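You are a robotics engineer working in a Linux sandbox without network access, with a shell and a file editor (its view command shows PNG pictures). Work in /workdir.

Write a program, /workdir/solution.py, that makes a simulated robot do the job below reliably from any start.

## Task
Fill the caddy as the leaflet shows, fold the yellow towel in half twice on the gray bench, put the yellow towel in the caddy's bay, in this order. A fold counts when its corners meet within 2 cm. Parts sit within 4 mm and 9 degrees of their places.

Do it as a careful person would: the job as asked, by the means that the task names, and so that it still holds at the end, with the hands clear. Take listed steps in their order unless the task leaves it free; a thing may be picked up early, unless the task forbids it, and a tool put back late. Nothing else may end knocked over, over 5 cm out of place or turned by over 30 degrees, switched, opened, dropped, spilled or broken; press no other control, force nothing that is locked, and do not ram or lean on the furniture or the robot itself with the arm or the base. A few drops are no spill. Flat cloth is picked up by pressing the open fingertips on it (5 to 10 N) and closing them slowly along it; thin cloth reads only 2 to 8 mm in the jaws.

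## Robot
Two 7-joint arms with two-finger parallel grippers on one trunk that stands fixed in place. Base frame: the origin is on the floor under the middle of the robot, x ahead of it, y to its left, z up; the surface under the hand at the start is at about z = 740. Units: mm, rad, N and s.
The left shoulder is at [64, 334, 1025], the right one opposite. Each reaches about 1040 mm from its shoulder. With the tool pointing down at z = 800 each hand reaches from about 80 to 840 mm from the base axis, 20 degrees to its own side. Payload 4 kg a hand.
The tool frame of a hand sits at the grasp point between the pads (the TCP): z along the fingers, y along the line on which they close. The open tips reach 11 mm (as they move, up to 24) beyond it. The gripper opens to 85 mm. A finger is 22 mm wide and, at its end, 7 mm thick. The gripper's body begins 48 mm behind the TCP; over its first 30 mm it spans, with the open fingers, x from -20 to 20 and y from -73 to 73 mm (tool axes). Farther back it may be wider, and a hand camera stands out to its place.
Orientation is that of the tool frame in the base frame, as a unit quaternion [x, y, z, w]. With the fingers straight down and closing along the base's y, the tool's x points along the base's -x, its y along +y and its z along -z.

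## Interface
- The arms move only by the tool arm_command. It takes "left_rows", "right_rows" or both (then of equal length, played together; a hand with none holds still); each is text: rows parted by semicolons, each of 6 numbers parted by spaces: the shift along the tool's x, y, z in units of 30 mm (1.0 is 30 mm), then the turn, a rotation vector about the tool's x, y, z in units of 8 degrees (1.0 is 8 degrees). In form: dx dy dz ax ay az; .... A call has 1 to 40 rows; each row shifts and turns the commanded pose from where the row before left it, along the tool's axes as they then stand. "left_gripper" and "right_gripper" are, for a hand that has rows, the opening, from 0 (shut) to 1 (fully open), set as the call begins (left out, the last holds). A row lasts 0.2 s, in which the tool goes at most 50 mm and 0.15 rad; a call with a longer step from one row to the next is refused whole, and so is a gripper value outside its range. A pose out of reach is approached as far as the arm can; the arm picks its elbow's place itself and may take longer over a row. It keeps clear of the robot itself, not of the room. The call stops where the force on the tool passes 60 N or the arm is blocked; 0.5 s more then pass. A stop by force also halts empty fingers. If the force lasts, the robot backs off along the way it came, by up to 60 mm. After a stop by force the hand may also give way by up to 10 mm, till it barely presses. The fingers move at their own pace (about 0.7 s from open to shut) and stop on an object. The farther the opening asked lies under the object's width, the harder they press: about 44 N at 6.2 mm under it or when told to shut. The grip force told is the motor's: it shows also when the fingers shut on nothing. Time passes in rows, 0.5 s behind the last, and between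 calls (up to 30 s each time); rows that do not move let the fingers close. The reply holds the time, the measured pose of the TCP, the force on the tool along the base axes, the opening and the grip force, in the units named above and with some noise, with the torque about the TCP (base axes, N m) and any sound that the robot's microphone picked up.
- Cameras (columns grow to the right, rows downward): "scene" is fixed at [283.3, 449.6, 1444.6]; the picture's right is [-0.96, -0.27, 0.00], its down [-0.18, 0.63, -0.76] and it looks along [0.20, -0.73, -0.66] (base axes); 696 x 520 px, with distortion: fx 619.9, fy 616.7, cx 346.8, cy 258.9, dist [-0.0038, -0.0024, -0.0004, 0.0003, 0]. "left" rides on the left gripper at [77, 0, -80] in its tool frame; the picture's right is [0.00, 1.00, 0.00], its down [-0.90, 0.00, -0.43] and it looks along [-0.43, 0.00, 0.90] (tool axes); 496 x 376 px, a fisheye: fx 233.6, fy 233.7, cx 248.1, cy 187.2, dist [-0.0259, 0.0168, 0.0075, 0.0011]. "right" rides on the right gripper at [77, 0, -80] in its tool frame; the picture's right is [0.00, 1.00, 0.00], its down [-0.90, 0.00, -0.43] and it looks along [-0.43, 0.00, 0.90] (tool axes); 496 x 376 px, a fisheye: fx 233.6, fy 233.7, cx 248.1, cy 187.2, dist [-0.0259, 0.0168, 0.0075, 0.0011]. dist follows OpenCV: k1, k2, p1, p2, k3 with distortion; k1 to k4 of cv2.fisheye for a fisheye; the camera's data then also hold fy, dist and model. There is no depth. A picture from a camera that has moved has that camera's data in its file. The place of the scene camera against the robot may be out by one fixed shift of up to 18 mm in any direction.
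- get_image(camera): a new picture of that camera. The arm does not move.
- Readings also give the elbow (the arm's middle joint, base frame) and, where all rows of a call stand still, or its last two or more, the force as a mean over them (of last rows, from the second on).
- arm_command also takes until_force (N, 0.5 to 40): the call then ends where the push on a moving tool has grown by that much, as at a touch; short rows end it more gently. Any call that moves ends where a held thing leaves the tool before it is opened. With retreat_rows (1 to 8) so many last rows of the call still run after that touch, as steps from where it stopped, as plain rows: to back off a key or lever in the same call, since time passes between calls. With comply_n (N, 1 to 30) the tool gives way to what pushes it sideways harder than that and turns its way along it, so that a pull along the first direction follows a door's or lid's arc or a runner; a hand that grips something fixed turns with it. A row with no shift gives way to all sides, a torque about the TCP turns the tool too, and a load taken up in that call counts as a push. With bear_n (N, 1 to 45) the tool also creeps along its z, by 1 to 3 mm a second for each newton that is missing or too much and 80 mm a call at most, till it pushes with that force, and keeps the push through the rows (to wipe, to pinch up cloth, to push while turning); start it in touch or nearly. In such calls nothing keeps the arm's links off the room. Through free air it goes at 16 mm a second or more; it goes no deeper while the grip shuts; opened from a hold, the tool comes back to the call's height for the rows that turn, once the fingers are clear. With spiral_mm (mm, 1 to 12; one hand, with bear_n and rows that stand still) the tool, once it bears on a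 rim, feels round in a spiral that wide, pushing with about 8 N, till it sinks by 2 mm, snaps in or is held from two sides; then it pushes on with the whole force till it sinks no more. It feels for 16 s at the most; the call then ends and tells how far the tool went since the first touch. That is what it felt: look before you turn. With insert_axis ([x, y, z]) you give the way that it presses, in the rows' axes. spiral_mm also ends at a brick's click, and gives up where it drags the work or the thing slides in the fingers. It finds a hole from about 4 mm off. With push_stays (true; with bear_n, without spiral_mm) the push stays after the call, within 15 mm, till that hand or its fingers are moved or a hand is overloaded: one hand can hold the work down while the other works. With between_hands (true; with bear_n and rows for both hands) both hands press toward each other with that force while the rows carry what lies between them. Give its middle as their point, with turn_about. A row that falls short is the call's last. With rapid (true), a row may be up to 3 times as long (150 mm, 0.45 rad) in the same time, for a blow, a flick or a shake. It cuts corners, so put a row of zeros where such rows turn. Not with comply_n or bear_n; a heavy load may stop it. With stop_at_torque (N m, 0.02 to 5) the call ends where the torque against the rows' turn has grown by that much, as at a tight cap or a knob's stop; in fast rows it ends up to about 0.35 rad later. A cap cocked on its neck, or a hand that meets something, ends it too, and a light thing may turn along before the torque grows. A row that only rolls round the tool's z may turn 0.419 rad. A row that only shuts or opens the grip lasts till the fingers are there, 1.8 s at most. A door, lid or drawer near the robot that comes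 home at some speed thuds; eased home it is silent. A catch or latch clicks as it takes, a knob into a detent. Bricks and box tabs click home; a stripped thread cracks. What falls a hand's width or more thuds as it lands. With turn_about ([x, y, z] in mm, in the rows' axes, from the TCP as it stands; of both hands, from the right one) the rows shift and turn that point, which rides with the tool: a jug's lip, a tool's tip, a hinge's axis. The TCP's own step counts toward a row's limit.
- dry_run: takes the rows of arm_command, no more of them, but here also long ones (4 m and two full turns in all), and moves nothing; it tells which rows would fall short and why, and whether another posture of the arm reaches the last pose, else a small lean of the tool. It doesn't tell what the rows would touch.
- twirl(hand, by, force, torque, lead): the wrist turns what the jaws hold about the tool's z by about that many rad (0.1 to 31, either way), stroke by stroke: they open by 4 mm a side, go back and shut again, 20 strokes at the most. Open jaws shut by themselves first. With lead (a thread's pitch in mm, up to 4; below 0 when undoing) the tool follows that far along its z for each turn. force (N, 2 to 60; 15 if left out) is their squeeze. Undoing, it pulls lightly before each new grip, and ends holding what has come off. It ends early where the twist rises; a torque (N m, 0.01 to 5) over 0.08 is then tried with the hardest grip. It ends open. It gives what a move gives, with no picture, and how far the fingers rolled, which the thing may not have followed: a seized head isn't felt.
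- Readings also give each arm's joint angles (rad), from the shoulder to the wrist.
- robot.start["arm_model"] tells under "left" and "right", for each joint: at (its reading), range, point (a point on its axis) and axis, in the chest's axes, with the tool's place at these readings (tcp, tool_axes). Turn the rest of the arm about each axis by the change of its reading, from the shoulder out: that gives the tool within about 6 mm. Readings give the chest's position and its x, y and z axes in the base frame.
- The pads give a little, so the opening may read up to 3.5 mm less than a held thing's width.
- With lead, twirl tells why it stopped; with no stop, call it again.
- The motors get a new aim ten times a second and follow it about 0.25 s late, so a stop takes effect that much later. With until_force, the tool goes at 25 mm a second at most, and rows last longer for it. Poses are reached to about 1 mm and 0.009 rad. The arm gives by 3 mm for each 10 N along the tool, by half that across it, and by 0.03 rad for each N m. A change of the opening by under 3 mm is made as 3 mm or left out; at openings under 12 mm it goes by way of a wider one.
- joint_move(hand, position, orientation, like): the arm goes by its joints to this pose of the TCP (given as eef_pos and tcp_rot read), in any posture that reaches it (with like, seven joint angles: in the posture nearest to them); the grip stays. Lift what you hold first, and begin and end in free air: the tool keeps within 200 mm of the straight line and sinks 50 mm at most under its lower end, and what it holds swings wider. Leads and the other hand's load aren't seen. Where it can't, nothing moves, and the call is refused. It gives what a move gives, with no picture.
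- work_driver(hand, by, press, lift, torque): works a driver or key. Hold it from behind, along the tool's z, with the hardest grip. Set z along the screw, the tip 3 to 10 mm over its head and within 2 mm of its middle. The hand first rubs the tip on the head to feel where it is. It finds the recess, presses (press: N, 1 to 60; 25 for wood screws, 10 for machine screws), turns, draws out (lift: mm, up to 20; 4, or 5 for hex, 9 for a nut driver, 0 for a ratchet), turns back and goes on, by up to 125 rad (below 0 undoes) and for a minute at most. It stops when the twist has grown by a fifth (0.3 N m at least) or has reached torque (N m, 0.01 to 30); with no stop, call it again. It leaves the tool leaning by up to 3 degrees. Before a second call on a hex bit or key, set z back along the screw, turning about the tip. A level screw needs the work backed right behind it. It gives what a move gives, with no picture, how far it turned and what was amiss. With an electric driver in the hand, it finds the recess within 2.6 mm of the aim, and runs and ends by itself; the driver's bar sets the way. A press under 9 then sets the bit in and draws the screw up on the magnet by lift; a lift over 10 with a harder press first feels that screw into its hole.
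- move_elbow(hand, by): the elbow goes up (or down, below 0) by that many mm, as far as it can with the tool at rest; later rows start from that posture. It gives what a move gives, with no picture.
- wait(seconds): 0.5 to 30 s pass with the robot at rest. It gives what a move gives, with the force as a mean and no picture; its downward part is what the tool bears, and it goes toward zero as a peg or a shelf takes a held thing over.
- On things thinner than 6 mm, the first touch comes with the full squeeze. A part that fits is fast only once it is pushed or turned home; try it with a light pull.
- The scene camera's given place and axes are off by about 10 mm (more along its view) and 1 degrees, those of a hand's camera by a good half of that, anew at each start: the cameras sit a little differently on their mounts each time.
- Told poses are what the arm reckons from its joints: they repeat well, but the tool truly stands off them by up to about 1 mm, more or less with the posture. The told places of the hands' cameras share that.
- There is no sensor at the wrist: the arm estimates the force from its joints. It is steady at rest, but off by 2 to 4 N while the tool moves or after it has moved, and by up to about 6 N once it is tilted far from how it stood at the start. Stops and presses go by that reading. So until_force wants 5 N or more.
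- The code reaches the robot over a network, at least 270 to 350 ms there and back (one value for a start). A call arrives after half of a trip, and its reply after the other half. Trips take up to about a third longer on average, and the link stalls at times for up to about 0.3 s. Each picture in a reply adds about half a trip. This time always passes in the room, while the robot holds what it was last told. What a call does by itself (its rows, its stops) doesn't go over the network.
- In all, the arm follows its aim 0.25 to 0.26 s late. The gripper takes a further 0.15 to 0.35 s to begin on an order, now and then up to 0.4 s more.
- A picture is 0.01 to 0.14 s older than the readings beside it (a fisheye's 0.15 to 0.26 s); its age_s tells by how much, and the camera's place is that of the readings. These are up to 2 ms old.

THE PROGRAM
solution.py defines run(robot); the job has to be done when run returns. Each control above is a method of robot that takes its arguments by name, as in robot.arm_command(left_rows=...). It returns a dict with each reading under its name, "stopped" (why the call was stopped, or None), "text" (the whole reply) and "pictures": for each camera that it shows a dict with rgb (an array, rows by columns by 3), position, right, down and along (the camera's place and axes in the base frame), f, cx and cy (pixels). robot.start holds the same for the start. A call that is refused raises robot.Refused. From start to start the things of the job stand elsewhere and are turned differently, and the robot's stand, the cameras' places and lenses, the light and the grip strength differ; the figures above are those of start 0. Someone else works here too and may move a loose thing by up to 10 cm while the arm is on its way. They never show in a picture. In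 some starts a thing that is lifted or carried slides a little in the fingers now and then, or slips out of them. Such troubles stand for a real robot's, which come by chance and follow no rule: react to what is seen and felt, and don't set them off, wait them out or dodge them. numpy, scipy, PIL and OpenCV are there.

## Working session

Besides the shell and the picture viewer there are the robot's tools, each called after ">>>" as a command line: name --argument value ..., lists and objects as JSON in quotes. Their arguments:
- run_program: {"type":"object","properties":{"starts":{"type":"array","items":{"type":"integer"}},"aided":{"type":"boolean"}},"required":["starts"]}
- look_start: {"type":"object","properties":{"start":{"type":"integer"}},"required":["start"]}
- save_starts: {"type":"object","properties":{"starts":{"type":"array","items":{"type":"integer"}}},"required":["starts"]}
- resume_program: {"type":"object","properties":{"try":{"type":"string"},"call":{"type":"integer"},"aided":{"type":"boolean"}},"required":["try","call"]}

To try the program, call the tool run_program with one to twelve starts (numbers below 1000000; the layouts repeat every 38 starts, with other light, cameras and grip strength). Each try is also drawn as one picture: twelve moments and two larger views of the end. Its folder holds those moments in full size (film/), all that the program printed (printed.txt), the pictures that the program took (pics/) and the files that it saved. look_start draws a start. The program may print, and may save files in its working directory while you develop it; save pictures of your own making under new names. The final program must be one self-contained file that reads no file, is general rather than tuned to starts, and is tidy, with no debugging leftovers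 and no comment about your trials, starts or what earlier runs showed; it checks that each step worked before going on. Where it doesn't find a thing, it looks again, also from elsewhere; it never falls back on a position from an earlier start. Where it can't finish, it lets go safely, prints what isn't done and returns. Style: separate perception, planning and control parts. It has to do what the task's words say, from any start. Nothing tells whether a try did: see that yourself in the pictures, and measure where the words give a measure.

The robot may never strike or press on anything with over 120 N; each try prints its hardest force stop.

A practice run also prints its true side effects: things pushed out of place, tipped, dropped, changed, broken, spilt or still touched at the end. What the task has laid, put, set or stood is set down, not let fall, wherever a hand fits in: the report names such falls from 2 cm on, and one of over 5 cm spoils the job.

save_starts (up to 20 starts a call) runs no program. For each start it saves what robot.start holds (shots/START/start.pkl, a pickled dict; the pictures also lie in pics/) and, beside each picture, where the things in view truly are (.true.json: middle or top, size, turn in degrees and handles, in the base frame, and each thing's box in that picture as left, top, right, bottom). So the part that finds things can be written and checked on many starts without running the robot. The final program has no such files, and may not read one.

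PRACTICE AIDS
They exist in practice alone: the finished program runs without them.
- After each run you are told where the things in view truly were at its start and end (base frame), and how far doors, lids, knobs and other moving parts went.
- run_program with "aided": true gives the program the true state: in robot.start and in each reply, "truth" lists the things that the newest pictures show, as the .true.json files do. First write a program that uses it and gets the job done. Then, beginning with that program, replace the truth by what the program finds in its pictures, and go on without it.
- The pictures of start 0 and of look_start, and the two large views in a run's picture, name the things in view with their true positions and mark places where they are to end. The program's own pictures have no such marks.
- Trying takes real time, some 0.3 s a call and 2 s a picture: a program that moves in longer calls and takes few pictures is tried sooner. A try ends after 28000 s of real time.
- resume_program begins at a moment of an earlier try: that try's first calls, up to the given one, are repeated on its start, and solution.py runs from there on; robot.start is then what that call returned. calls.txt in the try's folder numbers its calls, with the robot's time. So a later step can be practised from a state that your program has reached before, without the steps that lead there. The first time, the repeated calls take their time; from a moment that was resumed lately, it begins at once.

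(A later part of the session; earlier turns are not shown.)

```bash
cd /workdir; cat src/26_scene.py src/42_survey.py src/90_dev.py exp/_tw.py exp/t3.py exp/t4.py exp/fill.py
```

```text
# ============================================================================
# Perception: what is known about the things on the bench
# ============================================================================

LIKELY = 0.4  # least likeness at which a part counts as seen


def least_likeness(part):
    """Bamboo hardly stands out from the wood that it is expected on."""
    return LIKELY - 0.1 * (part.mark == "bamboo")


class Scene:
    """The places of the furniture, the parts and the towel, kept up to date from views."""

    def __init__(self, bench, caddy, board, leaflet):
        self.bench, self.caddy, self.board, self.leaflet = bench, caddy, board, leaflet
        self.parts = {}
        self.towel = np.zeros((0, 3))

    def hole(self, part):
        return self.caddy @ Pose([*part.hole[:2], FLOOR_Z - BENCH_Z])

    def stand(self, part):
        return self.board @ Pose([*part.stand, BOARD_Z - BENCH_Z])

    def on_bench(self, points, margin=0.0):
        x0, x1, y0, y1 = self.bench
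        x, y = points[..., 0], points[..., 1]
        return (x > x0 + margin) & (x < x1 - margin) & (y > y0 + margin) & (y < y1 - margin)

    def levels(self, point):
        """Heights of the flat tops on which a thing at this point may rest."""
        in_caddy, on_board = self.caddy.local(point)[:2], self.board.local(point)[:2]
        if (np.abs(in_caddy) < CADDY_HALF).all():
            return [INSERT_Z] if in_caddy[0] < INSERT_END else [FLOOR_Z]
        return [BENCH_Z, BOARD_Z] if (np.abs(on_board) < np.add(BOARD_HALF, 5)).all() else [BENCH_Z]

    def is_seated(self, part):
        if part not in self.parts:
            return False
        pose, hole = self.parts[part].pose, self.hole(part)
        if part.is_reversible and tilt_of(pose) > 90:
            pose = reversed_pose(part, pose)
        turn = abs(wrap(pose.yaw - hole.yaw, 360 / part.turns)) if part.turns else 0.0
        return distance(pose.p, hole.p) < 4.5 and max(tilt_of(pose), turn) < 9

    def furniture(self):
        """Convex shapes of everything but the parts, the towel and the bench."""
        x, y = CADDY_HALF
        caddy = [(-x, x, -y, y, FLOOR_Z), (-x, INSERT_END, -y, y, INSERT_Z), (-x, WALL - x, -y, y, RIM_Z),
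                 (x - WALL, x, -y, y, RIM_Z), (-x, x, -y, WALL - y, RIM_Z), (-x, x, y - WALL, y, RIM_Z)]
        x, y = BOARD_HALF
        board = [(-x, x, -y, y, BOARD_Z), (*RACK, RACK_Z), (*BRUSH_BLOCK, RACK_Z)]
        return [frame.apply(box_corners(*box[:4], 0, box[4] - BENCH_Z))
                for frame, boxes in ((self.caddy, caddy), (self.board, board)) for box in boxes] + self.leaflet_steps()

    def leaflet_steps(self):
        x, y = np.add(LEAFLET_HALF, 3)
        return [self.leaflet.apply(box_corners(x * (2 * s - 1), x, -y, y, 0, (s + 0.02) * LEAFLET_HEIGHT))
                for s in np.arange(0, 1, 0.025)]

    def part_shapes(self, without=None):
        return [shape for part, found in self.parts.items() if part is not without for shape in part.shapes(found.pose)]

    def lookalikes(self, view, colour):
        """Mask of where a view has other things in this colour: the leaflet, wood, holes and the floor."""
        x, y = np.add(LEAFLET_HALF, 5)
        shapes = [self.leaflet.apply(np.vstack([box_corners(-x, x, -y, y, 0, 0)[::2],
                                                box_corners(x, x, -y, y, 0, LEAFLET_HEIGHT + 5)[:4]]))]
        if colour == "bamboo":
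            furniture = self.furniture()
            shapes += [furniture[1], *furniture[6:9]]
        if colour in ("black", "brown"):
            shapes += [self.caddy.apply(box_corners(x - a, x + a, y - b, y + b, 20, 21))
                       for x, y, a, b in (part.hole for part in KIT)]
            return view.cover(shapes) | ~self.on_bench(view.ground, 4)
        return view.cover(shapes, 5)

    def sights(self, part, views, near=None):
        """The views' sights of a part. Other parts hide it; with `near`, only those in front of that point."""
        sights = []
        for view in views:
            shapes = self.part_shapes(without=part)
            if near is not None:
                depth = distance(near, view.camera.p) + 10
                shapes = [shape for shape in shapes if distance(shape.mean(axis=0), view.camera.p) < depth]
            sights.append(Sight(view, part, view.cover(shapes, 3), partial(self.lookalikes, view)))
        return sights

    def confirm(self, part, views, allowance=0.0):
        """Renew a part's place if the views show it about where it was."""
        old = self.parts[part]
        sights = self.sights(part, views, old.pose.apply(part.middle))
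        ways = ON_A_LEVEL if old.level else 0.4 * ANY_WAY
        options = [track(sights, old.pose, 0.3 * ways, old.floor, FINE), track(sights, old.pose, ways, old.floor)]
        scores = [likeness(sights, pose, old.floor) - 0.02 * min(distance(pose.p, old.pose.p), 4) for pose in options]
        if max(scores) < least_likeness(part) - allowance:
            return False
        pose = options[int(np.argmax(scores))]
        if part.is_blade and old.floor == RACK_Z:
            pose = self.place_in_rack(part, pose)
        self.parts[part] = replace(old, pose=pose, likeness=max(scores))
        return True

    def place_in_rack(self, part, seen):
        """The coloured ribs tell where the rack is, and the rack tells where the bamboo rib is."""
        if part.mark == "bamboo":
            return self.stand(part) if distance(seen.p, self.stand(part).p) < 6 else seen
        self.board = self.board.shifted(seen.p - self.stand(part).p)
        return seen

    def finding_in_hole(self, part, views):
        """How a part that is in its hole stands or leans there; a blade may ride on an end of its slot."""
        hole, findings = self.hole(part), []
        sights = self.sights(part, views, hole.apply(part.middle))
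        ways = np.vstack([0.05 * ON_A_LEVEL, turning_ways(part, hole, hole.p + 7 * UP, 0.05 * np.eye(3)[:2])])
        starts = [hole] + [hole @ Pose([0, -7 * side, 7.5], rot_x(-11 * side)) for side in (1, -1) if part.is_blade]
        for start in starts:
            pose = track(sights, start, ways, INSERT_Z, (5, 4, 3) + FINE)
            findings.append(Finding(pose, likeness(sights, pose, INSERT_Z), False, INSERT_Z, True))
        return max(findings, key=lambda finding: finding.likeness - 0.003 * tilt_of(finding.pose))

    def confirm_in_hole(self, part, views):
        self.parts[part] = self.finding_in_hole(part, views)
        return self.parts[part].likeness > least_likeness(part) - 0.05 and self.is_seated(part)

    def confirm_caddy(self, view, held=(), guess=None):
        """Renew the caddy's place from a view, past the shapes of a held thing; False if it isn't there."""
        seated = [part for part in KIT if self.is_seated(part)]
        empty = [part for part in KIT if part not in seated]
        hidden = view.cover(self.part_shapes() + list(held), 7)
        if guess is not None:
            caddy = track_caddy(view, guess, empty, view.cover(held, 7), (9.0, 6.0, 4.0, 2.5, 1.75))
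        else:
            caddy = track_caddy(view, self.caddy, empty, hidden) if view.camera.p[2] > INSERT_Z + 70 else self.caddy
        if caddy is None:
            return False
        for part in seated:
            self.parts[part].pose = caddy @ self.caddy.inverse() @ self.parts[part].pose
        self.caddy = caddy
        return True

    def held_pose(self, part, view, expected):
        """The pose of a held part in the tool frame: as expected, unless the view shows that it has slid.

        A blade is seen edge on, which tells too little.
        """
        if part.is_blade:
            return expected
        tool = view.tool
        pose, sights = tool @ expected, self.sights(part, [view], tool.p)
        pads = tool.apply(vec(0, 0, 12))
        turns = np.array([0.12 * tool.R[:, 1]] + [0.12 * pose.R[:, 2]] * (part.turns == 4))
        ways = np.vstack([np.c_[4 * tool.R.T[[0, 2]], np.zeros((2, 3))], turning_ways(part, pose, pads, turns)])
        best, score = pose, likeness(sights, pose) + 0.15
        for turn in (np.zeros(3), *(2.5 * turns), *(-2.5 * turns)):
            seen = track(sights, pose.turned(rot_vector(turn), pads), ways)
            drift = np.abs(view.project(seen.apply(part.vertices)) - view.project(pose.apply(part.vertices))).max()
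            if drift > 2.5 and likeness(sights, seen) > max(score, LIKELY):
                best, score = seen, likeness(sights, seen)
        return tool.inverse() @ best

    def seek(self, part, views, around=None, radius=0.0):
        """Search the views for a part, anywhere or round a point, and note its place if it is there."""
        self.parts.pop(part, None)
        x0, _, y0, _ = self.bench
        grid = Grid(x0 - 10, x0 + 640, y0, y0 + 1100, 3.0)
        allowed = np.abs(self.leaflet.local(grid.points(BENCH_Z))[..., :2]) > LEAFLET_HALF
        allowed = allowed.any(axis=-1)
        if around is not None:
            allowed &= np.hypot(grid.x - around[0], grid.y - around[1]) < radius
        findings = search(self.sights(part, views), grid, allowed, self.levels)
        if around is not None and distance(around[:2], self.hole(part).p[:2]) < radius:
            findings.append(self.finding_in_hole(part, views))
        findings = [found for found in findings if found.likeness > LIKELY]
        if findings:
            self.parts[part] = max(findings, key=Finding.merit)
        return part in self.parts

    def check_stands(self, views):
        """Note which parts stand in the drying board."""
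        for part in KIT:
            if part.stand and part not in self.parts:
                self.parts[part] = Finding(self.stand(part), 0.0, True, RACK_Z)
                if not self.confirm(part, views, 0.05):
                    del self.parts[part]


# ============================================================================
# Control: looking round
# ============================================================================

PARKED = {"left": Pose([400, 330, 1090], hand_down(-20)), "right": Pose([400, -560, 1090], hand_down(10))}
SURVEY = ((380, -650, 0), (660, -650, 15), (660, -350, 25), (380, -350, 0))
SECOND_SURVEY = ((640, -150, 30), (300, -150, 10), (300, -500, 10), (560, -480, 20))


def sweep(arm, stations):
    """Views from high over the bench, before anything is known about it."""
    views = []
    for x, y, lean in stations:
        R = hand_down(10, lean)
        goal = Pose(vec(x, y, 1130) - R @ CAMERA_AT, R)
        arm.run(arm.reach.way(arm.aim, [goal], arm.joints)[0])
        if not arm.is_at(goal):
            arm.regroup(goal)
        views.append(arm.look())
    return views


def rise_and_park(arm):
    goals = [arm.pose.at_height(max(arm.pose.p[2], SAFE_Z)), PARKED[arm.side]]
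    arm.run(arm.reach.way(arm.aim, goals, arm.joints)[0])
    if not arm.is_at(goals[-1]):
        arm.regroup(goals[-1])


def survey(rig):
    """Find the furniture, calibrate the right camera on the caddy's insert and find the parts."""
    arm, views = rig.right, []
    rise_and_park(rig.left)
    for stations in (SURVEY, SECOND_SURVEY):
        views += sweep(arm, stations)
        caddy = find_caddy(views)
        furniture = caddy and (find_board(views, caddy), find_leaflet(views, caddy))
        if furniture and all(furniture):
            break
    else:
        raise Trouble("the caddy, the drying board or the leaflet was not found")
    scene = Scene(find_bench(views), caddy, *furniture)
    calibrate_camera(arm, scene, views)
    scene.bench = find_bench(views)
    scene.board = find_board(views, scene.caddy) or scene.board
    scene.leaflet = find_leaflet(views, scene.caddy) or scene.leaflet
    scene.check_stands(views)
    for part in KIT:
        if part not in scene.parts and not scene.seek(part, views):
            comb_bench(arm, scene, part, views)
    return scene


def calibrate_camera(arm, scene, far):
    """Find how the camera sits on its mount, and with it the caddy's exact place."""
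    insert = scene.caddy.apply(vec(-95, 0, 20))
    relief = Relief(scene, extra=KIT[-1].shapes(scene.stand(KIT[-1])))
    for turn in (0, 15):
        near = []
        for facing, aside, height in ((0, 130, 290), (-80, 0, 175), (0, -50, 185), (80, 0, 175)):
            point = insert + vec(0, aside, 0)
            camera = point + height * (UP + 0.25 * heading(facing + turn))
            near.append(arm.look_at(point, camera, relief, facing + turn))
        fit = calibrate([view for view in near if view], far, scene.caddy, KIT, arm.mount)
        if fit is not None:
            arm.mount, scene.caddy = fit
            return
    raise Trouble(f"the {arm.side} camera could not be set by the caddy's insert")


def comb_bench(arm, scene, part, views=None):
    """Look over the bench place by place till a part is found."""
    x0, _, y0, _ = scene.bench
    views = [] if views is None else views
    for dx, dy in ((40, 450), (40, 220), (250, 220), (440, 220), (440, 470), (250, 450), (250, 700), (40, 700), (250, 930)):
        point = vec(x0 + dx, y0 + dy, BENCH_Z)
        view = arm.look_at(point, point + 330 * UP, Relief(scene))
        if view is not None:
            views.append(view)
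            if scene.seek(part, views[-6:]) and inspect(arm, scene, part, scene.parts[part].pose.apply(part.middle)):
                return
    raise Trouble(f"the {part.name} was not found")


def inspect(arm, scene, part, point, radius=60.0):
    """Look for a part round a point from three sides."""
    point, relief = at_height(point, BENCH_Z + 15), Relief(scene)
    height = 220 + 0.5 * radius
    offsets = [0.4 * height * heading(angle) + height * UP for angle in (180, -60, 60)]
    views = [arm.look_at(point, point + offset, relief) for offset in offsets]
    views = [view for view in views if view]
    if len(views) < 2 or not scene.seek(part, views, point, radius):
        return False
    scene.parts[part].inspected = True
    return True


def find_caddy_again(arm, scene, load):
    """Look for the caddy from high up, with the points of a load in the tool frame."""
    middle, views = scene.caddy.p, []
    for aside in (-70, 70):
        pose = vantage(arm.reach, Relief(scene), middle, middle + vec(0, aside, 380), arm.joints)
        arm.go(pose, Relief(scene), load=load)
        views.append(arm.look())
    guess = find_caddy(views)
    if guess is None or not any(scene.confirm_caddy(view, [view.tool.apply(load)], guess) for view in views):
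        raise Trouble("the caddy was not found again")


import builtins, os, time, pickle, json
np.set_printoptions(precision=1, suppress=True, linewidth=170)
_log = open('log.txt', 'w')
def log(*a): builtins.print(*a, file=_log, flush=True)
try: START = int(os.getcwd().split('start')[-1])
except ValueError: START = -1
class Spy:
    """wraps the robot: logs calls, keeps truth"""
    def __init__(s, robot):
        s.r = robot; s.start = robot.start; s.Refused = robot.Refused; s.t0 = time.time(); s.n = 0
        s.truth = {}; s.rec = []; s.last = robot.start; s.note(robot.start)
    def note(s, r):
        for t in r.get('truth') or []: s.truth[t['name']] = t
    def __getattr__(s, name):
        f = getattr(s.r, name)
        def g(**kw):
            r = f(**kw); s.n += 1; s.note(r)
            if name == 'get_image':
                log(f"#{s.n} img {kw['camera']}")
                s.rec.append(dict(n=s.n, camera=kw['camera'], truth=r.get('truth'), reading={k: v for k, v in s.last.items() if k not in ('pictures', 'text', 'truth', 'arm_model')}))
                pickle.dump(s.rec, open('rec.pkl', 'wb'))
            elif name != 'dry_run':
                s.last = r
                hs = [h for h in ('left', 'right') if h + '_rows' in kw or kw.get('hand') == h]
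                opts = {k: (round(v, 2) if isinstance(v, float) else v) for k, v in kw.items() if 'rows' not in k and k not in ('position', 'orientation', 'like', 'hand')}
                if 'out of reach' in r['text'] or 'fell short' in r['text']: log('!! SHORT', [l[:160] for l in r['text'].split('\n') if 'reach' in l or 'short' in l][:1])
                extra = [l for l in r['text'].split('\n') if l and l.split(':')[0] not in r and not l.startswith('truth')]
                log(f"  #{s.n} {name[:5]} t{r['time']} r{time.time()-s.t0:.0f}", *[f"{h[0]}{np.array(r[h+'_eef_pos'])} F{np.array(r[h+'_wrist_force'])} w{r[h+'_width']} q{np.array(r[h+'_joint angles'])[2:]}" for h in hs], opts or '', (r['stopped'] or '')[:75], *extra)
            return r
        return g
    def at(s, name):
        t = s.truth[name]; return np.array(t.get('centre', t.get('top')), float)
def for_cam(c, R): return Pose(np.array(c, float) - R @ CAMERA_AT, R)
def corners(spy): return np.array(spy.truth['yellow towel']['own_corners'] if 'own_corners' in spy.truth['yellow towel'] else [v for k, v in spy.truth['yellow towel'].items() if 'corner' in k][0], float)
def print(*a): log('!!', *a)
def go1(arm, pose, opening=None):
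    path, slack = arm.reach.way(arm.aim, pose if isinstance(pose, list) else [pose], arm.joints)
    arm.run(path, opening)
    if not arm.is_at(path[-1]): print('regroup', arm.side, slack); arm.regroup(path[-1])
def both(rig, pairs, **kw):
    return rig.move({rig.left: [p[0] for p in pairs], rig.right: [p[1] for p in pairs]}, **kw)
def still2(rig, rows, opening=None, **kw):
    return rig.play({a: [a.aim] * rows for a in (rig.left, rig.right)}, opening, 0, **kw)
def state(spy, rig, tag):
    C = corners(spy); t = spy.truth['yellow towel']
    print(tag, 'w', rig.left.width, rig.right.width, 'C', C.round().astype(int).tolist(), [v for k, v in t.items() if 'open' in k])
def edge_poses(a, b, n, op=28, inset=-4, side=12, z=767.5):
    """a: left corner, b: right corner, n: outward normal"""
    u = unit(at_height(a - b, 0)); f = bearing(u); n = np.cross(u, UP) * np.sign(np.cross(u, UP) @ n)
    return tuple(Pose(at_height(c - n * (inset + op / 2) - s * u * side, z), hand_down(f if s > 0 else f + 180)) for c, s in ((a, 1), (b, -1)))
def pinch2(rig, g, op=28, force=7):
    both(rig, [tuple(p.shifted(25 * UP) for p in g), g], step=20, opening=op)
    still2(rig, 4, bear_n=force); still2(rig, 1, 0, bear_n=force); print('pinch', rig.left.width, rig.right.width, rig.left.pose.p[2], rig.right.pose.p[2])
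def pair(x, y, z, w, lean=0):
    return tuple(Pose([x, y + s * w / 2, z], rot_y(-lean) @ hand_down(90 * s)) for s in (1, -1))
def edge_of(C, d):
    e = C[np.argsort(-(C @ d))[:2]]; return e[np.argsort(-e[:, 1])]
def overview(spy, rig, tag, x, y):
    both(rig, [tuple(a.aim.shifted(70 * UP) for a in (rig.left, rig.right))], step=25, settle=0)
    both(rig, [(Pose([450, 480, 1000], hand_down(90)), Pose([x, y - 60, 980], hand_down(-90, 15)))], opening=85); rig.right.look(); state(spy, rig, tag)
def run(robot):
    spy = Spy(robot); rig = Rig(spy); L, R = rig.left, rig.right; X = vec(1, 0, 0)
    L.look(); g = edge_poses(*edge_of(corners(spy), X), X)
    L.regroup(g[0].at_height(950)); go1(R, g[1].at_height(900))
    pinch2(rig, g); Y = 140; W = distance(g[0].p, g[1].p)
    both(rig, [pair(610, Y, 800, W), pair(450, Y, 980, W), pair(330, Y, 1075, W)], step=25, settle=4, opening=0); state(spy, rig, 'hang'); R.look()
    both(rig, [pair(370, Y, 1040, W), pair(690, Y, 790, W, 15), pair(720, Y, 770, W, 15)], step=25, settle=1); state(spy, rig, 'laid'); R.look()
    still2(rig, 1, 28); overview(spy, rig, 'lay1', 560, Y)
    g = edge_poses(*edge_of(corners(spy), -X), -X); W = distance(g[0].p, g[1].p)
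    both(rig, [tuple(p.at_height(900) for p in g)], opening=28); pinch2(rig, g); x = g[0].p[0]
    both(rig, [pair(x, Y, 800, W), pair(x + 30, Y, 980, W), pair(330, Y, 1075, W)], step=25, settle=4, opening=0); state(spy, rig, 'hang'); R.look()
    both(rig, [pair(370, Y, 1040, W), pair(690, Y, 790, W, 15), pair(720, Y, 785, W, 15)], step=25, settle=1); R.look(); state(spy, rig, 'laid')
    e = edge_poses(*edge_of(corners(spy), -X), -X, 44, 0, z=772); s = L.aim, R.aim; print('target', e[0].p, e[1].p)
    mid = tuple(Pose(at_height((a.p + b.p) / 2, 765 + 125), b.R) for a, b in zip(s, e))
    both(rig, [mid, tuple(p.shifted(12 * UP) for p in e), e], step=20, settle=2); R.look(); state(spy, rig, 'folded')
    still2(rig, 1, 28); state(spy, rig, 'opened'); R.look(); L.look()
    overview(spy, rig, 'fold1', 500, Y)
def run(robot):
    spy = Spy(robot); rig = Rig(spy); L, R = rig.left, rig.right; X = vec(1, 0, 0); Y = vec(0, 1, 0)
    R.look()
    trials = [(10, (36, -4, 13, 5), (50, -4, 13, 3.5)), (7, (62, -3, 13, 0), (62, 8, 13, 0)), (25, (40, -3, 13, 0), (40, -3, 13, 3)), (7, (82, -3, 13, 0), (82, 8, 13, 0))]
    for k, (force, *vs) in enumerate(trials):
        C = corners(spy); g = []
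        for s, (op, inset, side, tilt) in zip((1, -1), vs):
            two = C[np.argsort(-s * C[:, 1])[:2]]; x, y = two[:, 0].min(), s * (s * two[:, 1]).max()
            g.append(Pose([two[:, 0].max() + side, y - s * (inset + op / 2), 748], rot_x(-s * tilt) @ hand_down(0)).backed(fingertip_reach(op)))
        gr = dict(left_gripper=vs[0][0] / 85, right_gripper=vs[1][0] / 85)
        both(rig, [tuple(p.at_height(830) for p in g), g], step=25, **gr)
        still2(rig, 6, bear_n=force); z = L.pose.p[2], R.pose.p[2]; still2(rig, 1, 0, bear_n=force); print('pinch', z, L.width, R.width)
        both(rig, [tuple(p.at_height(815) for p in g)], step=15, opening=0); L.look(); R.look(); state(spy, rig, f'{force} {vs}')
        both(rig, [tuple(p.at_height(773) for p in g)], step=15)
        still2(rig, 1, **gr)
        both(rig, [tuple(p.at_height(830) for p in g)], step=15); L.look(); R.look(); state(spy, rig, '   after')
def wrapm(cls, name, after):
    f = getattr(cls, name)
    def g(self, *a, **k):
        r = f(self, *a, **k); after(self, r, *a, **k); return r
    setattr(cls, name, g)
def hook(spy):
    def err(part, pose):
        t = spy.truth.get(part.name)
        return f"err{pose.apply(part.middle) - t['centre']} tilt {tilt_of(pose):.1f}/{t['tilt']}" + (f" yaw {wrap(pose.yaw - t['yaw'] - 90, 90):.1f}" if part.turns else '') if t else ''
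    def found(tag):
        def after(sc, r, part, *a, **k):
            f = sc.parts.get(part); log('>', tag, part.name, r, f and f'{f.likeness:.2f} ' + err(part, f.pose))
        return after
    for n in ('confirm', 'confirm_in_hole', 'seek'): wrapm(Scene, n, found(n))
    wrapm(Scene, 'held_pose', lambda sc, r, part, view, exp: log('> held', 'slid' if distance(r.p, exp.p) > 0.01 else 'same', r.p - exp.p, f'L{likeness(sc.sights(part, [view], view.tool.p), view.tool @ r):.2f}', err(part, view.tool @ r)))
    def cad(sc, r, *a):
        t = spy.truth['green caddy']; log('> caddy', r, np.round(sc.caddy.p[:2], 2).tolist(), f'{sc.caddy.yaw:.2f}', t['centre'], t['yaw'] + 90)
    wrapm(Scene, 'confirm_caddy', cad)
    f = Packer.feel_into_hole
    def lower(self, part, place):
        r = f(self, part, place); log('> lowered', r, self.arm.pose.p - place.p); return r
    Packer.feel_into_hole = lower
    g = Packer.pick
    def pick(self, part, plan):
        fl = lambda P: f"{wrap(bearing(P.R[:,1])+90):.0f}/{np.degrees(np.arcsin(P.R[2,0])):.0f}"
        log('>> PLAN', part.name, f'{plan.cost:.1f}', (plan.start @ plan.grip.tool).p, fl(plan.start @ plan.grip.tool), '->', (plan.target @ plan.grip.tool).p, fl(plan.target @ plan.grip.tool), plan.grip.opening)
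        return g(self, part, plan)
    Packer.pick = pick
def print(*a): log('!!', *a); builtins.print(*a)
def run(robot):
    spy = Spy(robot); rig = Rig(spy); hook(spy)
    try:
        scene = survey(rig); log('> mount', rig.right.mount.round(2).tolist())
        Packer(rig.right, scene).fill()
    except Trouble as t: print('FAILED', t)
    rise_and_park(rig.right)
```

View /workdir/start0/pics/000_scene.png

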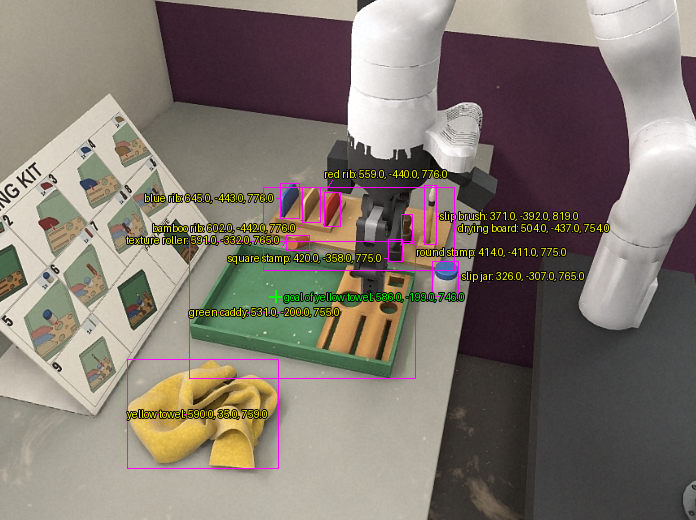

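```bash
cd /workdir; cat src/44_pack.py; ls runs | tail -30; cat lib1.py | head -150
```

```text
# ============================================================================
# Control: filling the caddy
# ============================================================================

HOLE_DEPTH = INSERT_Z - FLOOR_Z
# Where a part is tried if it lands on its hole's rim: along the pads, and across them.
PROBES = ((0, 0), (1.6, 0), (-1.6, 0), (0, 1.3), (0, -1.3), (3.2, 0), (-3.2, 0), (4.8, 0), (-4.8, 0))
BLADE_PROBES = ((0, 0), (0, 1.3), (0, -1.3), (1.8, 0), (-1.8, 0))


class Packer:
    """Takes the parts to their holes, one by one."""

    def __init__(self, arm, scene):
        self.arm, self.scene = arm, scene

    def fill(self):
        for part in KIT:
            for _ in range(8):
                if self.scene.is_seated(part):
                    break
                self.advance(part)
            else:
                raise Trouble(f"the {part.name} could not be set in its hole")

    def advance(self, part):
        """Move a part once, and find out where that has left it."""
        arm, scene = self.arm, self.scene
        found = scene.parts[part]
        if tilt_of(found.pose) > 3 and not found.inspected:
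            self.find_again(part, found.pose.apply(part.middle), 60)
        plan = plan_step(arm.reach, scene, part)
        if plan is None:
            raise Trouble(f"there is no way to take hold of the {part.name}")
        try:
            held = self.pick(part, plan)
            if distance(plan.target.p, scene.hole(part).p) < 1:
                self.insert(part, plan, held)
            else:
                self.set_down(part, plan.grip, plan.target, held)
        except Trouble as trouble:
            print(f"{part.name}: {trouble}")
            last = arm.pose.p if part not in scene.parts else scene.parts[part].pose.p
            self.let_go(part)
            self.find_again(part, last, 170)

    def find_again(self, part, near, radius):
        if not inspect(self.arm, self.scene, part, near, radius):
            comb_bench(self.arm, self.scene, part)

    def let_go(self, part):
        """Open the jaws, after lowering whatever is still in them till it rests, and rise."""
        arm = self.arm
        if part not in self.scene.parts and arm.holds():
            arm.move(arm.pose.at_height(BENCH_Z), until_force=8)
        arm.set_opening(min(arm.width + 16, FULL_OPENING))
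        arm.shift(max(880 - arm.pose.p[2], 20) * UP, step=25)

    def sighted(self, part, plan, views, allowance=0.0):
        """Keep a plan on its part, which the last of the views must still show; tells the pose of the grasp."""
        before = self.scene.parts[part]
        if not self.scene.confirm(part, views[-1:], allowance):
            raise Trouble("it is not where it was")
        if len(views) > 1:
            self.scene.parts[part] = before
            self.scene.confirm(part, views, allowance)
        plan.start = self.scene.parts[part].pose @ before.pose.inverse() @ plan.start
        return plan.start @ plan.grip.tool

    def pick(self, part, plan):
        """Grip a part and lift it off; tells its pose in the tool frame."""
        arm, grip, relief = self.arm, plan.grip, Relief(self.scene)
        above = (plan.start @ grip.tool).shifted(70 * UP)
        arm.go(beside(arm.reach, above, 70) if part.is_blade else above, relief, grip.opening)
        views = [arm.look()]
        grasp = self.sighted(part, plan, views)
        arm.move(grasp.shifted(70 * UP), grasp.shifted(55 * UP), settle=0)
        if arm.move(grasp, until_force=12):
            raise Trouble("the fingers met something")
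        grasp = self.sighted(part, plan, views + [arm.look()], 0.17)
        if not arm.is_at(grasp, 1.5):
            arm.move(grasp, step=4)
        held = centred(part, arm.pose.inverse() @ plan.start, grip)
        arm.set_opening(0)
        if abs(arm.width - grip.width) > 3.5:
            raise Trouble("the jaws did not close on it")
        del self.scene.parts[part]
        arm.shift(25 * UP, step=12, settle=0)
        return held

    def carry(self, part, target, held):
        """Bring a held part over a target pose; tells a view from there and how it now sits in the fingers."""
        arm = self.arm
        arm.go((target @ held.inverse()).shifted(32 * UP), Relief(self.scene), load=held.apply(part.vertices))
        view = arm.look()
        if not arm.holds():
            raise Trouble("it slipped from the fingers")
        return view, self.scene.held_pose(part, view, held)

    def insert(self, part, plan, held):
        arm, scene = self.arm, self.scene
        target = scene.caddy.inverse() @ plan.target
        for _ in range(3):
            view, held = self.carry(part, scene.caddy @ target, held)
            if not scene.confirm_caddy(view, part.shapes(arm.pose @ held)):
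                find_caddy_again(arm, scene, held.apply(part.vertices))
            place = scene.caddy @ target @ held.inverse()
            if arm.is_at(place.shifted(32 * UP), 8):
                break
        if not self.feel_into_hole(part, place):
            arm.shift(25 * UP, step=12)
            grip = replace(plan.grip, tool=held.inverse())
            aside, _ = best_target(arm.reach, Relief(scene), grip, aside_targets(arm.reach, scene, part, 0), arm.joints)
            if aside is None:
                raise Trouble("it did not go into its hole")
            return self.set_down(part, grip, aside, held)
        scene.parts[part] = Finding(scene.hole(part), 0.0, False)
        if not scene.confirm_in_hole(part, self.release(plan.grip)):
            scene.parts[part].pose = scene.hole(part).shifted(10 * UP)
            raise Trouble("it does not stand in its hole")

    def feel_into_hole(self, part, place):
        """Lower a held part into its hole, trying round about if it lands on the rim.

        A blade that stops part way down has turned in the fingers on an end of its slot.
        """
        arm = self.arm
        across = unit(at_height(place.R[:, 1], 0))
        for along, sideways in BLADE_PROBES if part.is_blade else PROBES:
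            bottom = place.shifted(along * np.cross(across, UP) + sideways * across)
            arm.move(bottom.shifted((HOLE_DEPTH + 4) * UP), step=8)
            for force in (8, 14):
                arm.move(bottom.shifted(-3 * UP), until_force=force)
                short = arm.pose.p[2] - bottom.p[2]
                if not 2.5 < short < HOLE_DEPTH - 3:
                    break
            if not arm.holds():
                raise Trouble("it slipped from the fingers")
            if short < HOLE_DEPTH - 4:
                return short < 2.5 or not part.is_blade
            arm.shift(5 * UP, settle=0)
        return False

    def set_down(self, part, grip, target, held):
        _, held = self.carry(part, target, held)
        place = target @ held.inverse()
        self.arm.move(place.shifted(16 * UP), step=10, settle=0)
        self.arm.move(place.shifted(-8 * UP), until_force=15 if part.is_blade else 7)
        self.scene.parts[part] = Finding(target, 0.0, True, inspected=True)
        if not self.scene.confirm(part, self.release(grip)):
            raise Trouble("it is not as it was set down")

    def release(self, grip):
        """Ease off, open the jaws and rise; tells two views of what they held."""
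        arm = self.arm
        arm.move(arm.pose, settle=0)
        arm.set_opening(grip.release)
        arm.shift(85 * UP, step=20)
        views = [arm.look()]
        arm.go(beside(arm.reach, arm.aim, 90), Relief(self.scene))
        return views + [arm.look()]


011_start0
011_start13
011_start18
011_start2
011_start21
011_start26
011_start29
011_start30
011_start31
011_start4
011_start8
011_start9
012_start29
013_start29
014_start11
015_start0
015_start11
015_start26
015_start9
016_start0
016_start9
017_start0
017_start11
017_start26
017_start9
018_start7
019_start7
020_start7
021_start7
022_start7
class Short(Exception): pass
class B2(B):
    def __init__(s,robot):
        B.__init__(s,robot); st=robot.start
        if 'arm_model' not in st: print('no arm model'); st=pickle.load(open('/workdir/shots/0/start.pkl','rb'))
        s.K={h:Chain(st['arm_model'][h],np.array(st['chest position'])) for h in ('left','right')}
    def path(s,paths,**kw):
        r=B.path(s,paths,**kw)
        if 'out of reach' in r['text']:
            print('SHORT',[l for l in r['text'].split('\n') if 'out of reach' in l],[r[h+'_joint angles'] for h in paths])
            if max(np.linalg.norm(s.pose(h)[0]-paths[h][-1][0]) for h in paths)>15: raise Short()
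        return r
    def travel(s,h,p,R):
        q=s.K[h].ik(np.array(p,float),R)
        if q is None or s.K[h].margin(q).min()<0: print('no ik',p,q); raise Short()
        s.jm(h,p,R,like=[float(x) for x in q]); print('    like',np.round(q,2).tolist())
def project(c,P):
    Q=(np.asarray(P,float)-c['position'])@np.array([c['right'],c['down'],c['along']]).T
    r=np.hypot(Q[...,0],Q[...,1])+1e-9; th=np.arctan2(r,Q[...,2]); k=c['dist']; t2=th*th
    d=th*(1+t2*(k[0]+t2*(k[1]+t2*(k[2]+t2*k[3]))))/r
    return np.stack([Q[...,0]*d*c['f']+c['cx'],Q[...,1]*d*c['fy']+c['cy']],-1)
def towel_outline(c,centre,half=330,res=1.0):
    n=int(2*half/res); g=(np.arange(n)-n/2)*res
    X,Y=np.meshgrid(centre[0]+g,centre[1]+g)
    m=project(c,np.stack([X,Y,np.full_like(X,742)],-1)).astype(np.float32)
    im=cv2.remap(cv2.GaussianBlur(c['rgb'],(3,3),0.6),m[...,0],m[...,1],cv2.INTER_LINEAR).astype(float)+1
    r,gg,b=im[...,0],im[...,1],im[...,2]
    mask=((b/gg<0.58)&(gg/r>0.66)&(gg/r<1.05)&(r>45)).astype(np.uint8)
    mask=cv2.morphologyEx(mask,cv2.MORPH_OPEN,np.ones((3,3),np.uint8))
    cs,_=cv2.findContours(mask,cv2.RETR_EXTERNAL,cv2.CHAIN_APPROX_NONE)
    cnt=max(cs,key=cv2.contourArea)[:,0].astype(float)
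    return (cnt-n/2)*res+np.array(centre[:2])
def arms_of(out,i,L=28):
    n=len(out); res=[]
    for sg in (1,-1):
        j=i
        while np.linalg.norm(out[j%n]-out[i])<L and abs(j-i)<n/2: j+=sg
        res.append((out[j%n]-out[i])/np.linalg.norm(out[j%n]-out[i]))
    return res
def bisector(out,i):
    a,b=arms_of(out,i); d=a+b
    return d/np.linalg.norm(d),np.degrees(np.arccos(np.clip(a@b,-1,1)))
def ang(v): return np.degrees(np.arctan2(v[1],v[0]))
def wrap(a): return (a+180)%360-180
def pinch2(b,h,xy,yaw,opening=0.5,force=8,z0=785,pitch=0):
    R=nat(yaw,pitch)
    b.go(h,[xy[0],xy[1],850],R,grip=opening)
    b.go(h,[xy[0],xy[1],z0],R)
    b.go(h,[xy[0],xy[1],750],R,until_force=6,step=10)
    b.still(h,4,grip=0,bear_n=force)
def near_yaw(yaw,ref): return yaw if abs(wrap(yaw-ref))<=90 else wrap(yaw+180)
def look_down(b,h,xy,yaw,z=1060,pitch=0,grip=1.0,joint=False):
    R=nat(yaw,pitch); p=V(xy[0],xy[1],z)-(27+pitch*4)*dirv(yaw)
    if joint: b.travel(h,p,R)
    else: b.go(h,p,R,grip=grip,tail=1)
    return b.look(h)
def rays(c,uv):
    uv=np.asarray(uv,float); x=(uv[...,0]-c['cx'])/c['f']; y=(uv[...,1]-c['cy'])/c['fy']
    rd=np.hypot(x,y)+1e-9; th=rd.copy(); k=c['dist']
    for _ in range(10):
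        t2=th*th; th=rd/(1+t2*(k[0]+t2*(k[1]+t2*(k[2]+t2*k[3]))))
    return np.stack([np.sin(th)*x/rd,np.sin(th)*y/rd,np.cos(th)],-1)@np.array([c['right'],c['down'],c['along']])
def lowest_ray(c,top):
    im=cv2.GaussianBlur(c['rgb'],(3,3),0.6).astype(float)+1
    r,gg,b=im[...,0],im[...,1],im[...,2]
    mask=((b/gg<0.5)&(gg/r>0.6)&(gg/r<1.05)&(r>35)).astype(np.uint8)
    mask=cv2.morphologyEx(mask,cv2.MORPH_OPEN,np.ones((2,2),np.uint8))
    n,lab,st,_=cv2.connectedComponentsWithStats(mask)
    k=1+np.argmax(st[1:,4]); v,u=np.nonzero(lab==k)
    d=rays(c,np.c_[u,v]); i=np.argsort(d[:,2])[:4]
    d=d[i].mean(0); return c['position'],d/np.linalg.norm(d)
def meet(rs):
    A=sum(np.eye(3)-np.outer(d,d) for o,d in rs); B_=sum((np.eye(3)-np.outer(d,d))@o for o,d in rs)
    p=np.linalg.solve(A,B_); return p,max(np.linalg.norm(np.cross(p-o,d)) for o,d in rs)
YAW={'left':-70,'right':70}
def other(h): return 'left' if h=='right' else 'right'
def run2(b,ws,**kw): return b.path({h:[w[h] for w in ws] for h in ('left','right')},**kw)
def pinch3(b,h,xy,yaw,opening=0.5,force=8,z0=785,pitch=0):
    R=ori(yaw,pitch)
    b.go(h,[xy[0],xy[1],850],R,grip=opening)
    b.go(h,[xy[0],xy[1],z0],R)
    b.go(h,[xy[0],xy[1],750],R,until_force=6,step=10)
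    b.still(h,4,grip=0,bear_n=force)
    print('pinch',h,b.r[h+'_width'],b.r[h+'_finger_force'])
def take_lowest(b,h,ztip):
    y=YAW[h]; R=ori(y,90); o=other(h); top=b.pose(o)[0]; side=dirv(y+90)
    b.travel(h,V(top[0],top[1],ztip+24)-190*dirv(y)-55*side,R)
    O,d=lowest_ray(b.look(h),top)
    z=O[2]+d[2]*np.linalg.norm((top-O)[:2])/np.linalg.norm(d[:2])
    if abs(z-ztip)>30:
        b.rel(o,[0,0,min(ztip-z,20)],tail=4); O,d=lowest_ray(b.look(h),top)
    rs=[(O,d)]; top=b.pose(o)[0]
    b.rel(h,110*side,tail=1); rs.append(lowest_ray(b.look(h),top))
    k,gap=meet(rs); print('tip',k,gap)
    b.go(h,k+V(0,0,24)-80*dirv(y),R,tail=1); rs.append(lowest_ray(b.look(h),top))
    k,gap=meet(rs); print('tip',k,gap,'hang',np.linalg.norm(k-top))
    b.go(h,k+V(0,0,24)-3*dirv(y),R,step=25,tail=1)
    b.still(h,1,grip=0); b.look(h); print('grab',b.r[h+'_width'],b.r[h+'_finger_force'])
    return np.linalg.norm(b.pose(h)[0]-top)
def swing(b,M,L,pitch):
    pl,pr=b.pose('left')[0],b.pose('right')[0]; ws=[]; u0=(pl-pr)/np.linalg.norm(pl-pr)
    P0={h:np.degrees(np.arccos(-b.pose(h)[1][2,2])) for h in YAW}
    for a in (0.25,0.5,0.75,1):
        u=u0*(1-a)+a*V(0,1,0); u/=np.linalg.norm(u); m=(pl+pr)/2*(1-a)+a*M
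        ws.append({h:(m+s*u*L/2,ori(YAW[h],P0[h]*(1-a)+a*pitch)) for h,s in (('left',1),('right',-1))})
    return ws
```

```bash
cd /workdir; ls runs | head -40; awk '/^def swing/,0' runs/008_start7/solution.py | tail -n +7 | head -70; echo ------; awk '/^def swing/,0' runs/009_start7/solution.py | tail -n +7 | head -70; cat dev.py | head -70
```

```text
003_start0
004_start0
004_start11
004_start7
005_start0
005_start11
005_start7
006_start0
006_start11
006_start7
007_start0
007_start11
007_start7
008_start0
008_start11
008_start14
008_start7
009_start7
010_start7
011_start0
011_start13
011_start18
011_start2
011_start21
011_start26
011_start29
011_start30
011_start31
011_start4
011_start8
011_start9
012_start29
013_start29
014_start11
015_start0
015_start11
015_start26
015_start9
016_start0
016_start9
    return ws
def run(robot):
    b=B2(robot)
    t=b.thing('yellow towel'); c=np.array(t['centre'])
    bench=b.thing('gray bench')['top']; cad=b.thing('green caddy')['centre']
    X=bench[0]-200; Y0=cad[1]+106+70; Yc=Y0+170
    C=V(540,Yc-60,0)
    R=ori(-90); b.travel('left',V(c[0],c[1]+20,960),R)
    out=towel_outline(b.look('left'),c)
    hull=cv2.convexHull(out.astype(np.float32),returnPoints=False)[:,0]
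    i=min(hull,key=lambda i:bisector(out,i)[1])
    d,a=bisector(out,i); print('vertex',out[i],a)
    pinch3(b,'left',out[i]+20*d,near_yaw(ang(d),-150),0.5)
    p=b.pose('left')[0]
    b.path({'left':[(p+V(0,0,100),None),(C+V(0,0,1050),ori(-110,25)),(C+V(0,0,1370),ori(-70,65))]},tail=3,left_gripper=0)
    h='right'
    for it in range(4):
        L=take_lowest(b,h,1000 if h=='right' else 915); print('L',L)
        if L>335: break
        run2(b,swing(b,C+V(0,0,1200),L*0.8,55))
        o=other(h)
        b.still(o,2,grip=1); b.rel(o,-130*dirv(YAW[o])+V(0,0,0))
        b.go(h,C+V(0,0,1290 if h=='right' else 1370),ori(YAW[h],50 if h=='right' else 65),tail=3)
        h=o
    def both(x,z,L,pitch=15): return {'left':(V(x,Yc+L/2,z),ori(-80,pitch)),'right':(V(x,Yc-L/2,z),ori(80,pitch))}
    run2(b,swing(b,V(540,Yc,1100),L-15,45)+[both(X+130,1020,L,30)],tail=2); b.look('right')
    run2(b,[both(X+130,975,L,25),both(X+40,930,L),both(X-90,810,L),both(X-150,785,L)],step=30,tail=2)
    b.still('right',2,grip=0.6)
    b.rel('right',[0,-30,120])
    b.go('right',[X-60,Yc-90,1000],ori(80,5),grip=1,tail=1)
    out=towel_outline(b.look('right'),[X,Yc])
------
    return ws
def run(robot):
    b=B2(robot)
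    c=b.look('right')
    bench=b.thing('gray bench')['top']; cad=[610,-215]
    X=bench[0]-200; Y0=cad[1]+106+70; Yc=Y0+170
    out=towel_outline(c,[X,Yc])
    i=np.argmax(out[:,0]); d,a=bisector(out,i); print('vertex',out[i],a,d)
    pinch3(b,'right',out[i]+20*d,near_yaw(ang(d),120),0.45)
    b.still('right',1,grip=0)
    pl,pr=b.pose('left')[0],b.pose('right')[0]; L=np.linalg.norm(pl-pr); print('L',L)
    def both(x,z,L,pitch=15): return {'left':(V(x,Yc+L/2,z),ori(-80,pitch)),'right':(V(x,Yc-L/2,z),ori(100,pitch))}
    run2(b,[{'left':(pl+V(0,0,120),None),'right':(pr+V(0,0,120),None)},both(X+20,1020,L-20,25),both(X+20,1120,L-20,35)],tail=3)
    b.look('right')
    for k in range(7):
        run2(b,[both(X+20,1120,L-10+10*k,35)],tail=3); F=np.array(b.r['left_wrist_force'])-b.r['right_wrist_force']; print('L',L-10+10*k,F,b.r['left_width'],b.r['right_width'])
        if k==0: F0=F
        if abs(F[1]-F0[1])>8: break
    L=L-10+10*k-8
    b.look('right')
    run2(b,[both(X+200,1090,L,30),both(X+200,1060,L,30),both(X+110,1010,L,25),both(X-110,800,L,10),both(X-150,775,L,10)],step=30,tail=2)
    b.look('right')
    run2(b,[both(X-150,775,L,10)],left_gripper=0.5,right_gripper=0.5,tail=3)
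    run2(b,[both(X-160,900,L+60,10),both(X-160,1000,L+200,10)],left_gripper=0.5,right_gripper=0.5)
    b.go('left',[X-30,Yc+20,1060],ori(-90,0),grip=1,tail=1)
    out=towel_outline(b.look('left'),[X,Yc])
import glob,pickle,json,sys,os
_src=''.join(open(f).read() for f in sorted(glob.glob('/workdir/src/[0-8]*.py')))
exec(compile(_src,'src','exec'))
np.set_printoptions(precision=1,suppress=True,linewidth=170)
def loadpic(path):
    d=json.load(open(path[:-4]+'.json')); d['rgb']=cv2.imread(path)[:,:,::-1].copy(); return d
def pics(run,cam=''):
    fs=sorted(glob.glob(f'/workdir/runs/{run}/pics/*{cam}.png'),key=lambda x:int(x.split('/')[-1].split('_')[0]))
    return [f for f in fs if not f.split('/')[-1].startswith('000')]
def views(run,cam='',mount=np.zeros(6)):
    out=[]
    rs=[r for r in recs(run) if cam in r['camera']]
    for f,r in zip(pics(run,cam)[-len(rs):],rs):
        h=r['camera']; g=r['reading']; v=View(loadpic(f),mount,Pose(g[h+'_eef_pos'],Rotation.from_quat(g[h+'_tcp_rot']).as_matrix()),g[h+'_width']); v.truth={t['name']:t for t in r['truth'] or []}; v.n=r['n']; v.side=h; out.append(v)
    return out
def u8(a): return np.clip(a,0,255).astype(np.uint8)
def recs(run): return pickle.load(open(f'/workdir/runs/{run}/rec.pkl','rb'))
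def truth0(i):
    T={}
    for c in ('scene','left','right'):
        for t in json.load(open(f'/workdir/shots/{i%38}/pics/000_{c}.true.json'))['things']: T[t['name']]=t
    return T
def plane(v,P,x0,x1,y0,y1,res,z=0):
    X,Y=np.meshgrid(np.arange(x1,x0,-res),np.arange(y1,y0,-res),indexing='ij')
    m=v.project(P.apply(np.stack([X,Y,0*X+z],-1))).astype(np.float32)
    return u8(cv2.remap(v.rgb,m[...,0],m[...,1],cv2.INTER_CUBIC))
def show(ims,cols,scale=1,labels=None,path='/workdir/tmp/m.png'):
    h=max(i.shape[0] for i in ims); w=max(i.shape[1] for i in ims); rows=-(-len(ims)//cols)
    M=np.zeros((rows*h,cols*w,3),np.uint8)
    for k,i in enumerate(ims):
        i=u8(i)
        if i.ndim==2: i=np.dstack([i]*3)
        M[k//cols*h:k//cols*h+i.shape[0],k%cols*w:k%cols*w+i.shape[1]]=i[:,:,::-1]
    M=cv2.resize(M,None,fx=scale,fy=scale,interpolation=cv2.INTER_AREA if scale<1 else cv2.INTER_CUBIC)
    for k,l in enumerate(labels or []): cv2.putText(M,str(l),(int(k%cols*w*scale)+3,int(k//cols*h*scale)+13),0,0.45,(0,255,255),1)
    cv2.imwrite(path,M)
def caddy_true(i):
    t=truth0(i)['green caddy']; return Pose([*t['centre'][:2],740],rot_z(t['yaw']+90))
def true_pose(part,t):
    R=rot_z(t['yaw']+90)
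    return Pose(np.array(t['centre'])-R@part.middle*[1,1,0]-[0,0,t['centre'][2]-t['foot_top_z'][0]],R)
def draw(v,part,pose,im,k=1,o=(0,0),col=(0,255,0)):
    for vert,c in part.pieces:
        h=cv2.convexHull(((v.project(pose.apply(vert))-o+0.5)*k-0.5).astype(np.float32)); cv2.polylines(im,[np.round(h*16).astype(np.int32)],True,col,1,cv2.LINE_AA,4)
def crop(v,part,pose,half=40,k=3,more=()):
    c=np.round(v.project(pose.apply(part.middle))).astype(int)-half
    im=cv2.warpAffine(u8(v.rgb),np.float32([[k,0,(0.5-c[0])*k-0.5],[0,k,(0.5-c[1])*k-0.5]]),(2*half*k,2*half*k),flags=cv2.INTER_CUBIC)
    draw(v,part,pose,im,k,c)
    for p in more: draw(v,part,p,im,k,c,(255,0,255))
    return im
PART={p.name:p for p in KIT}
def scene_of(st):
    M=pickle.load(open('/workdir/tmp/mounts.pkl','rb')); m,cp,cR=M[st]; C=Pose(cp,cR); vs=views(f'011_start{st}','right',m)[:4]
    be=find_bench(vs); L=find_leaflet(vs,C) or Pose([be[0]+570,be[2]+690,740])
    return Scene(be,C,find_board(vs,C),L),vs
import re
def mount_of(run):
    for l in open(f'/workdir/runs/{run}/log.txt'):
        if l.startswith('> mount'): return np.array(eval(l[8:]))
def events(run,pat):
    out=[];last=None
    for l in open(f'/workdir/runs/{run}/log.txt'):
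        m=re.match(r'#(\d+) img',l)
        if m: last=int(m.group(1))
        if re.search(pat,l): out.append((last,l.strip()))
    return out
```

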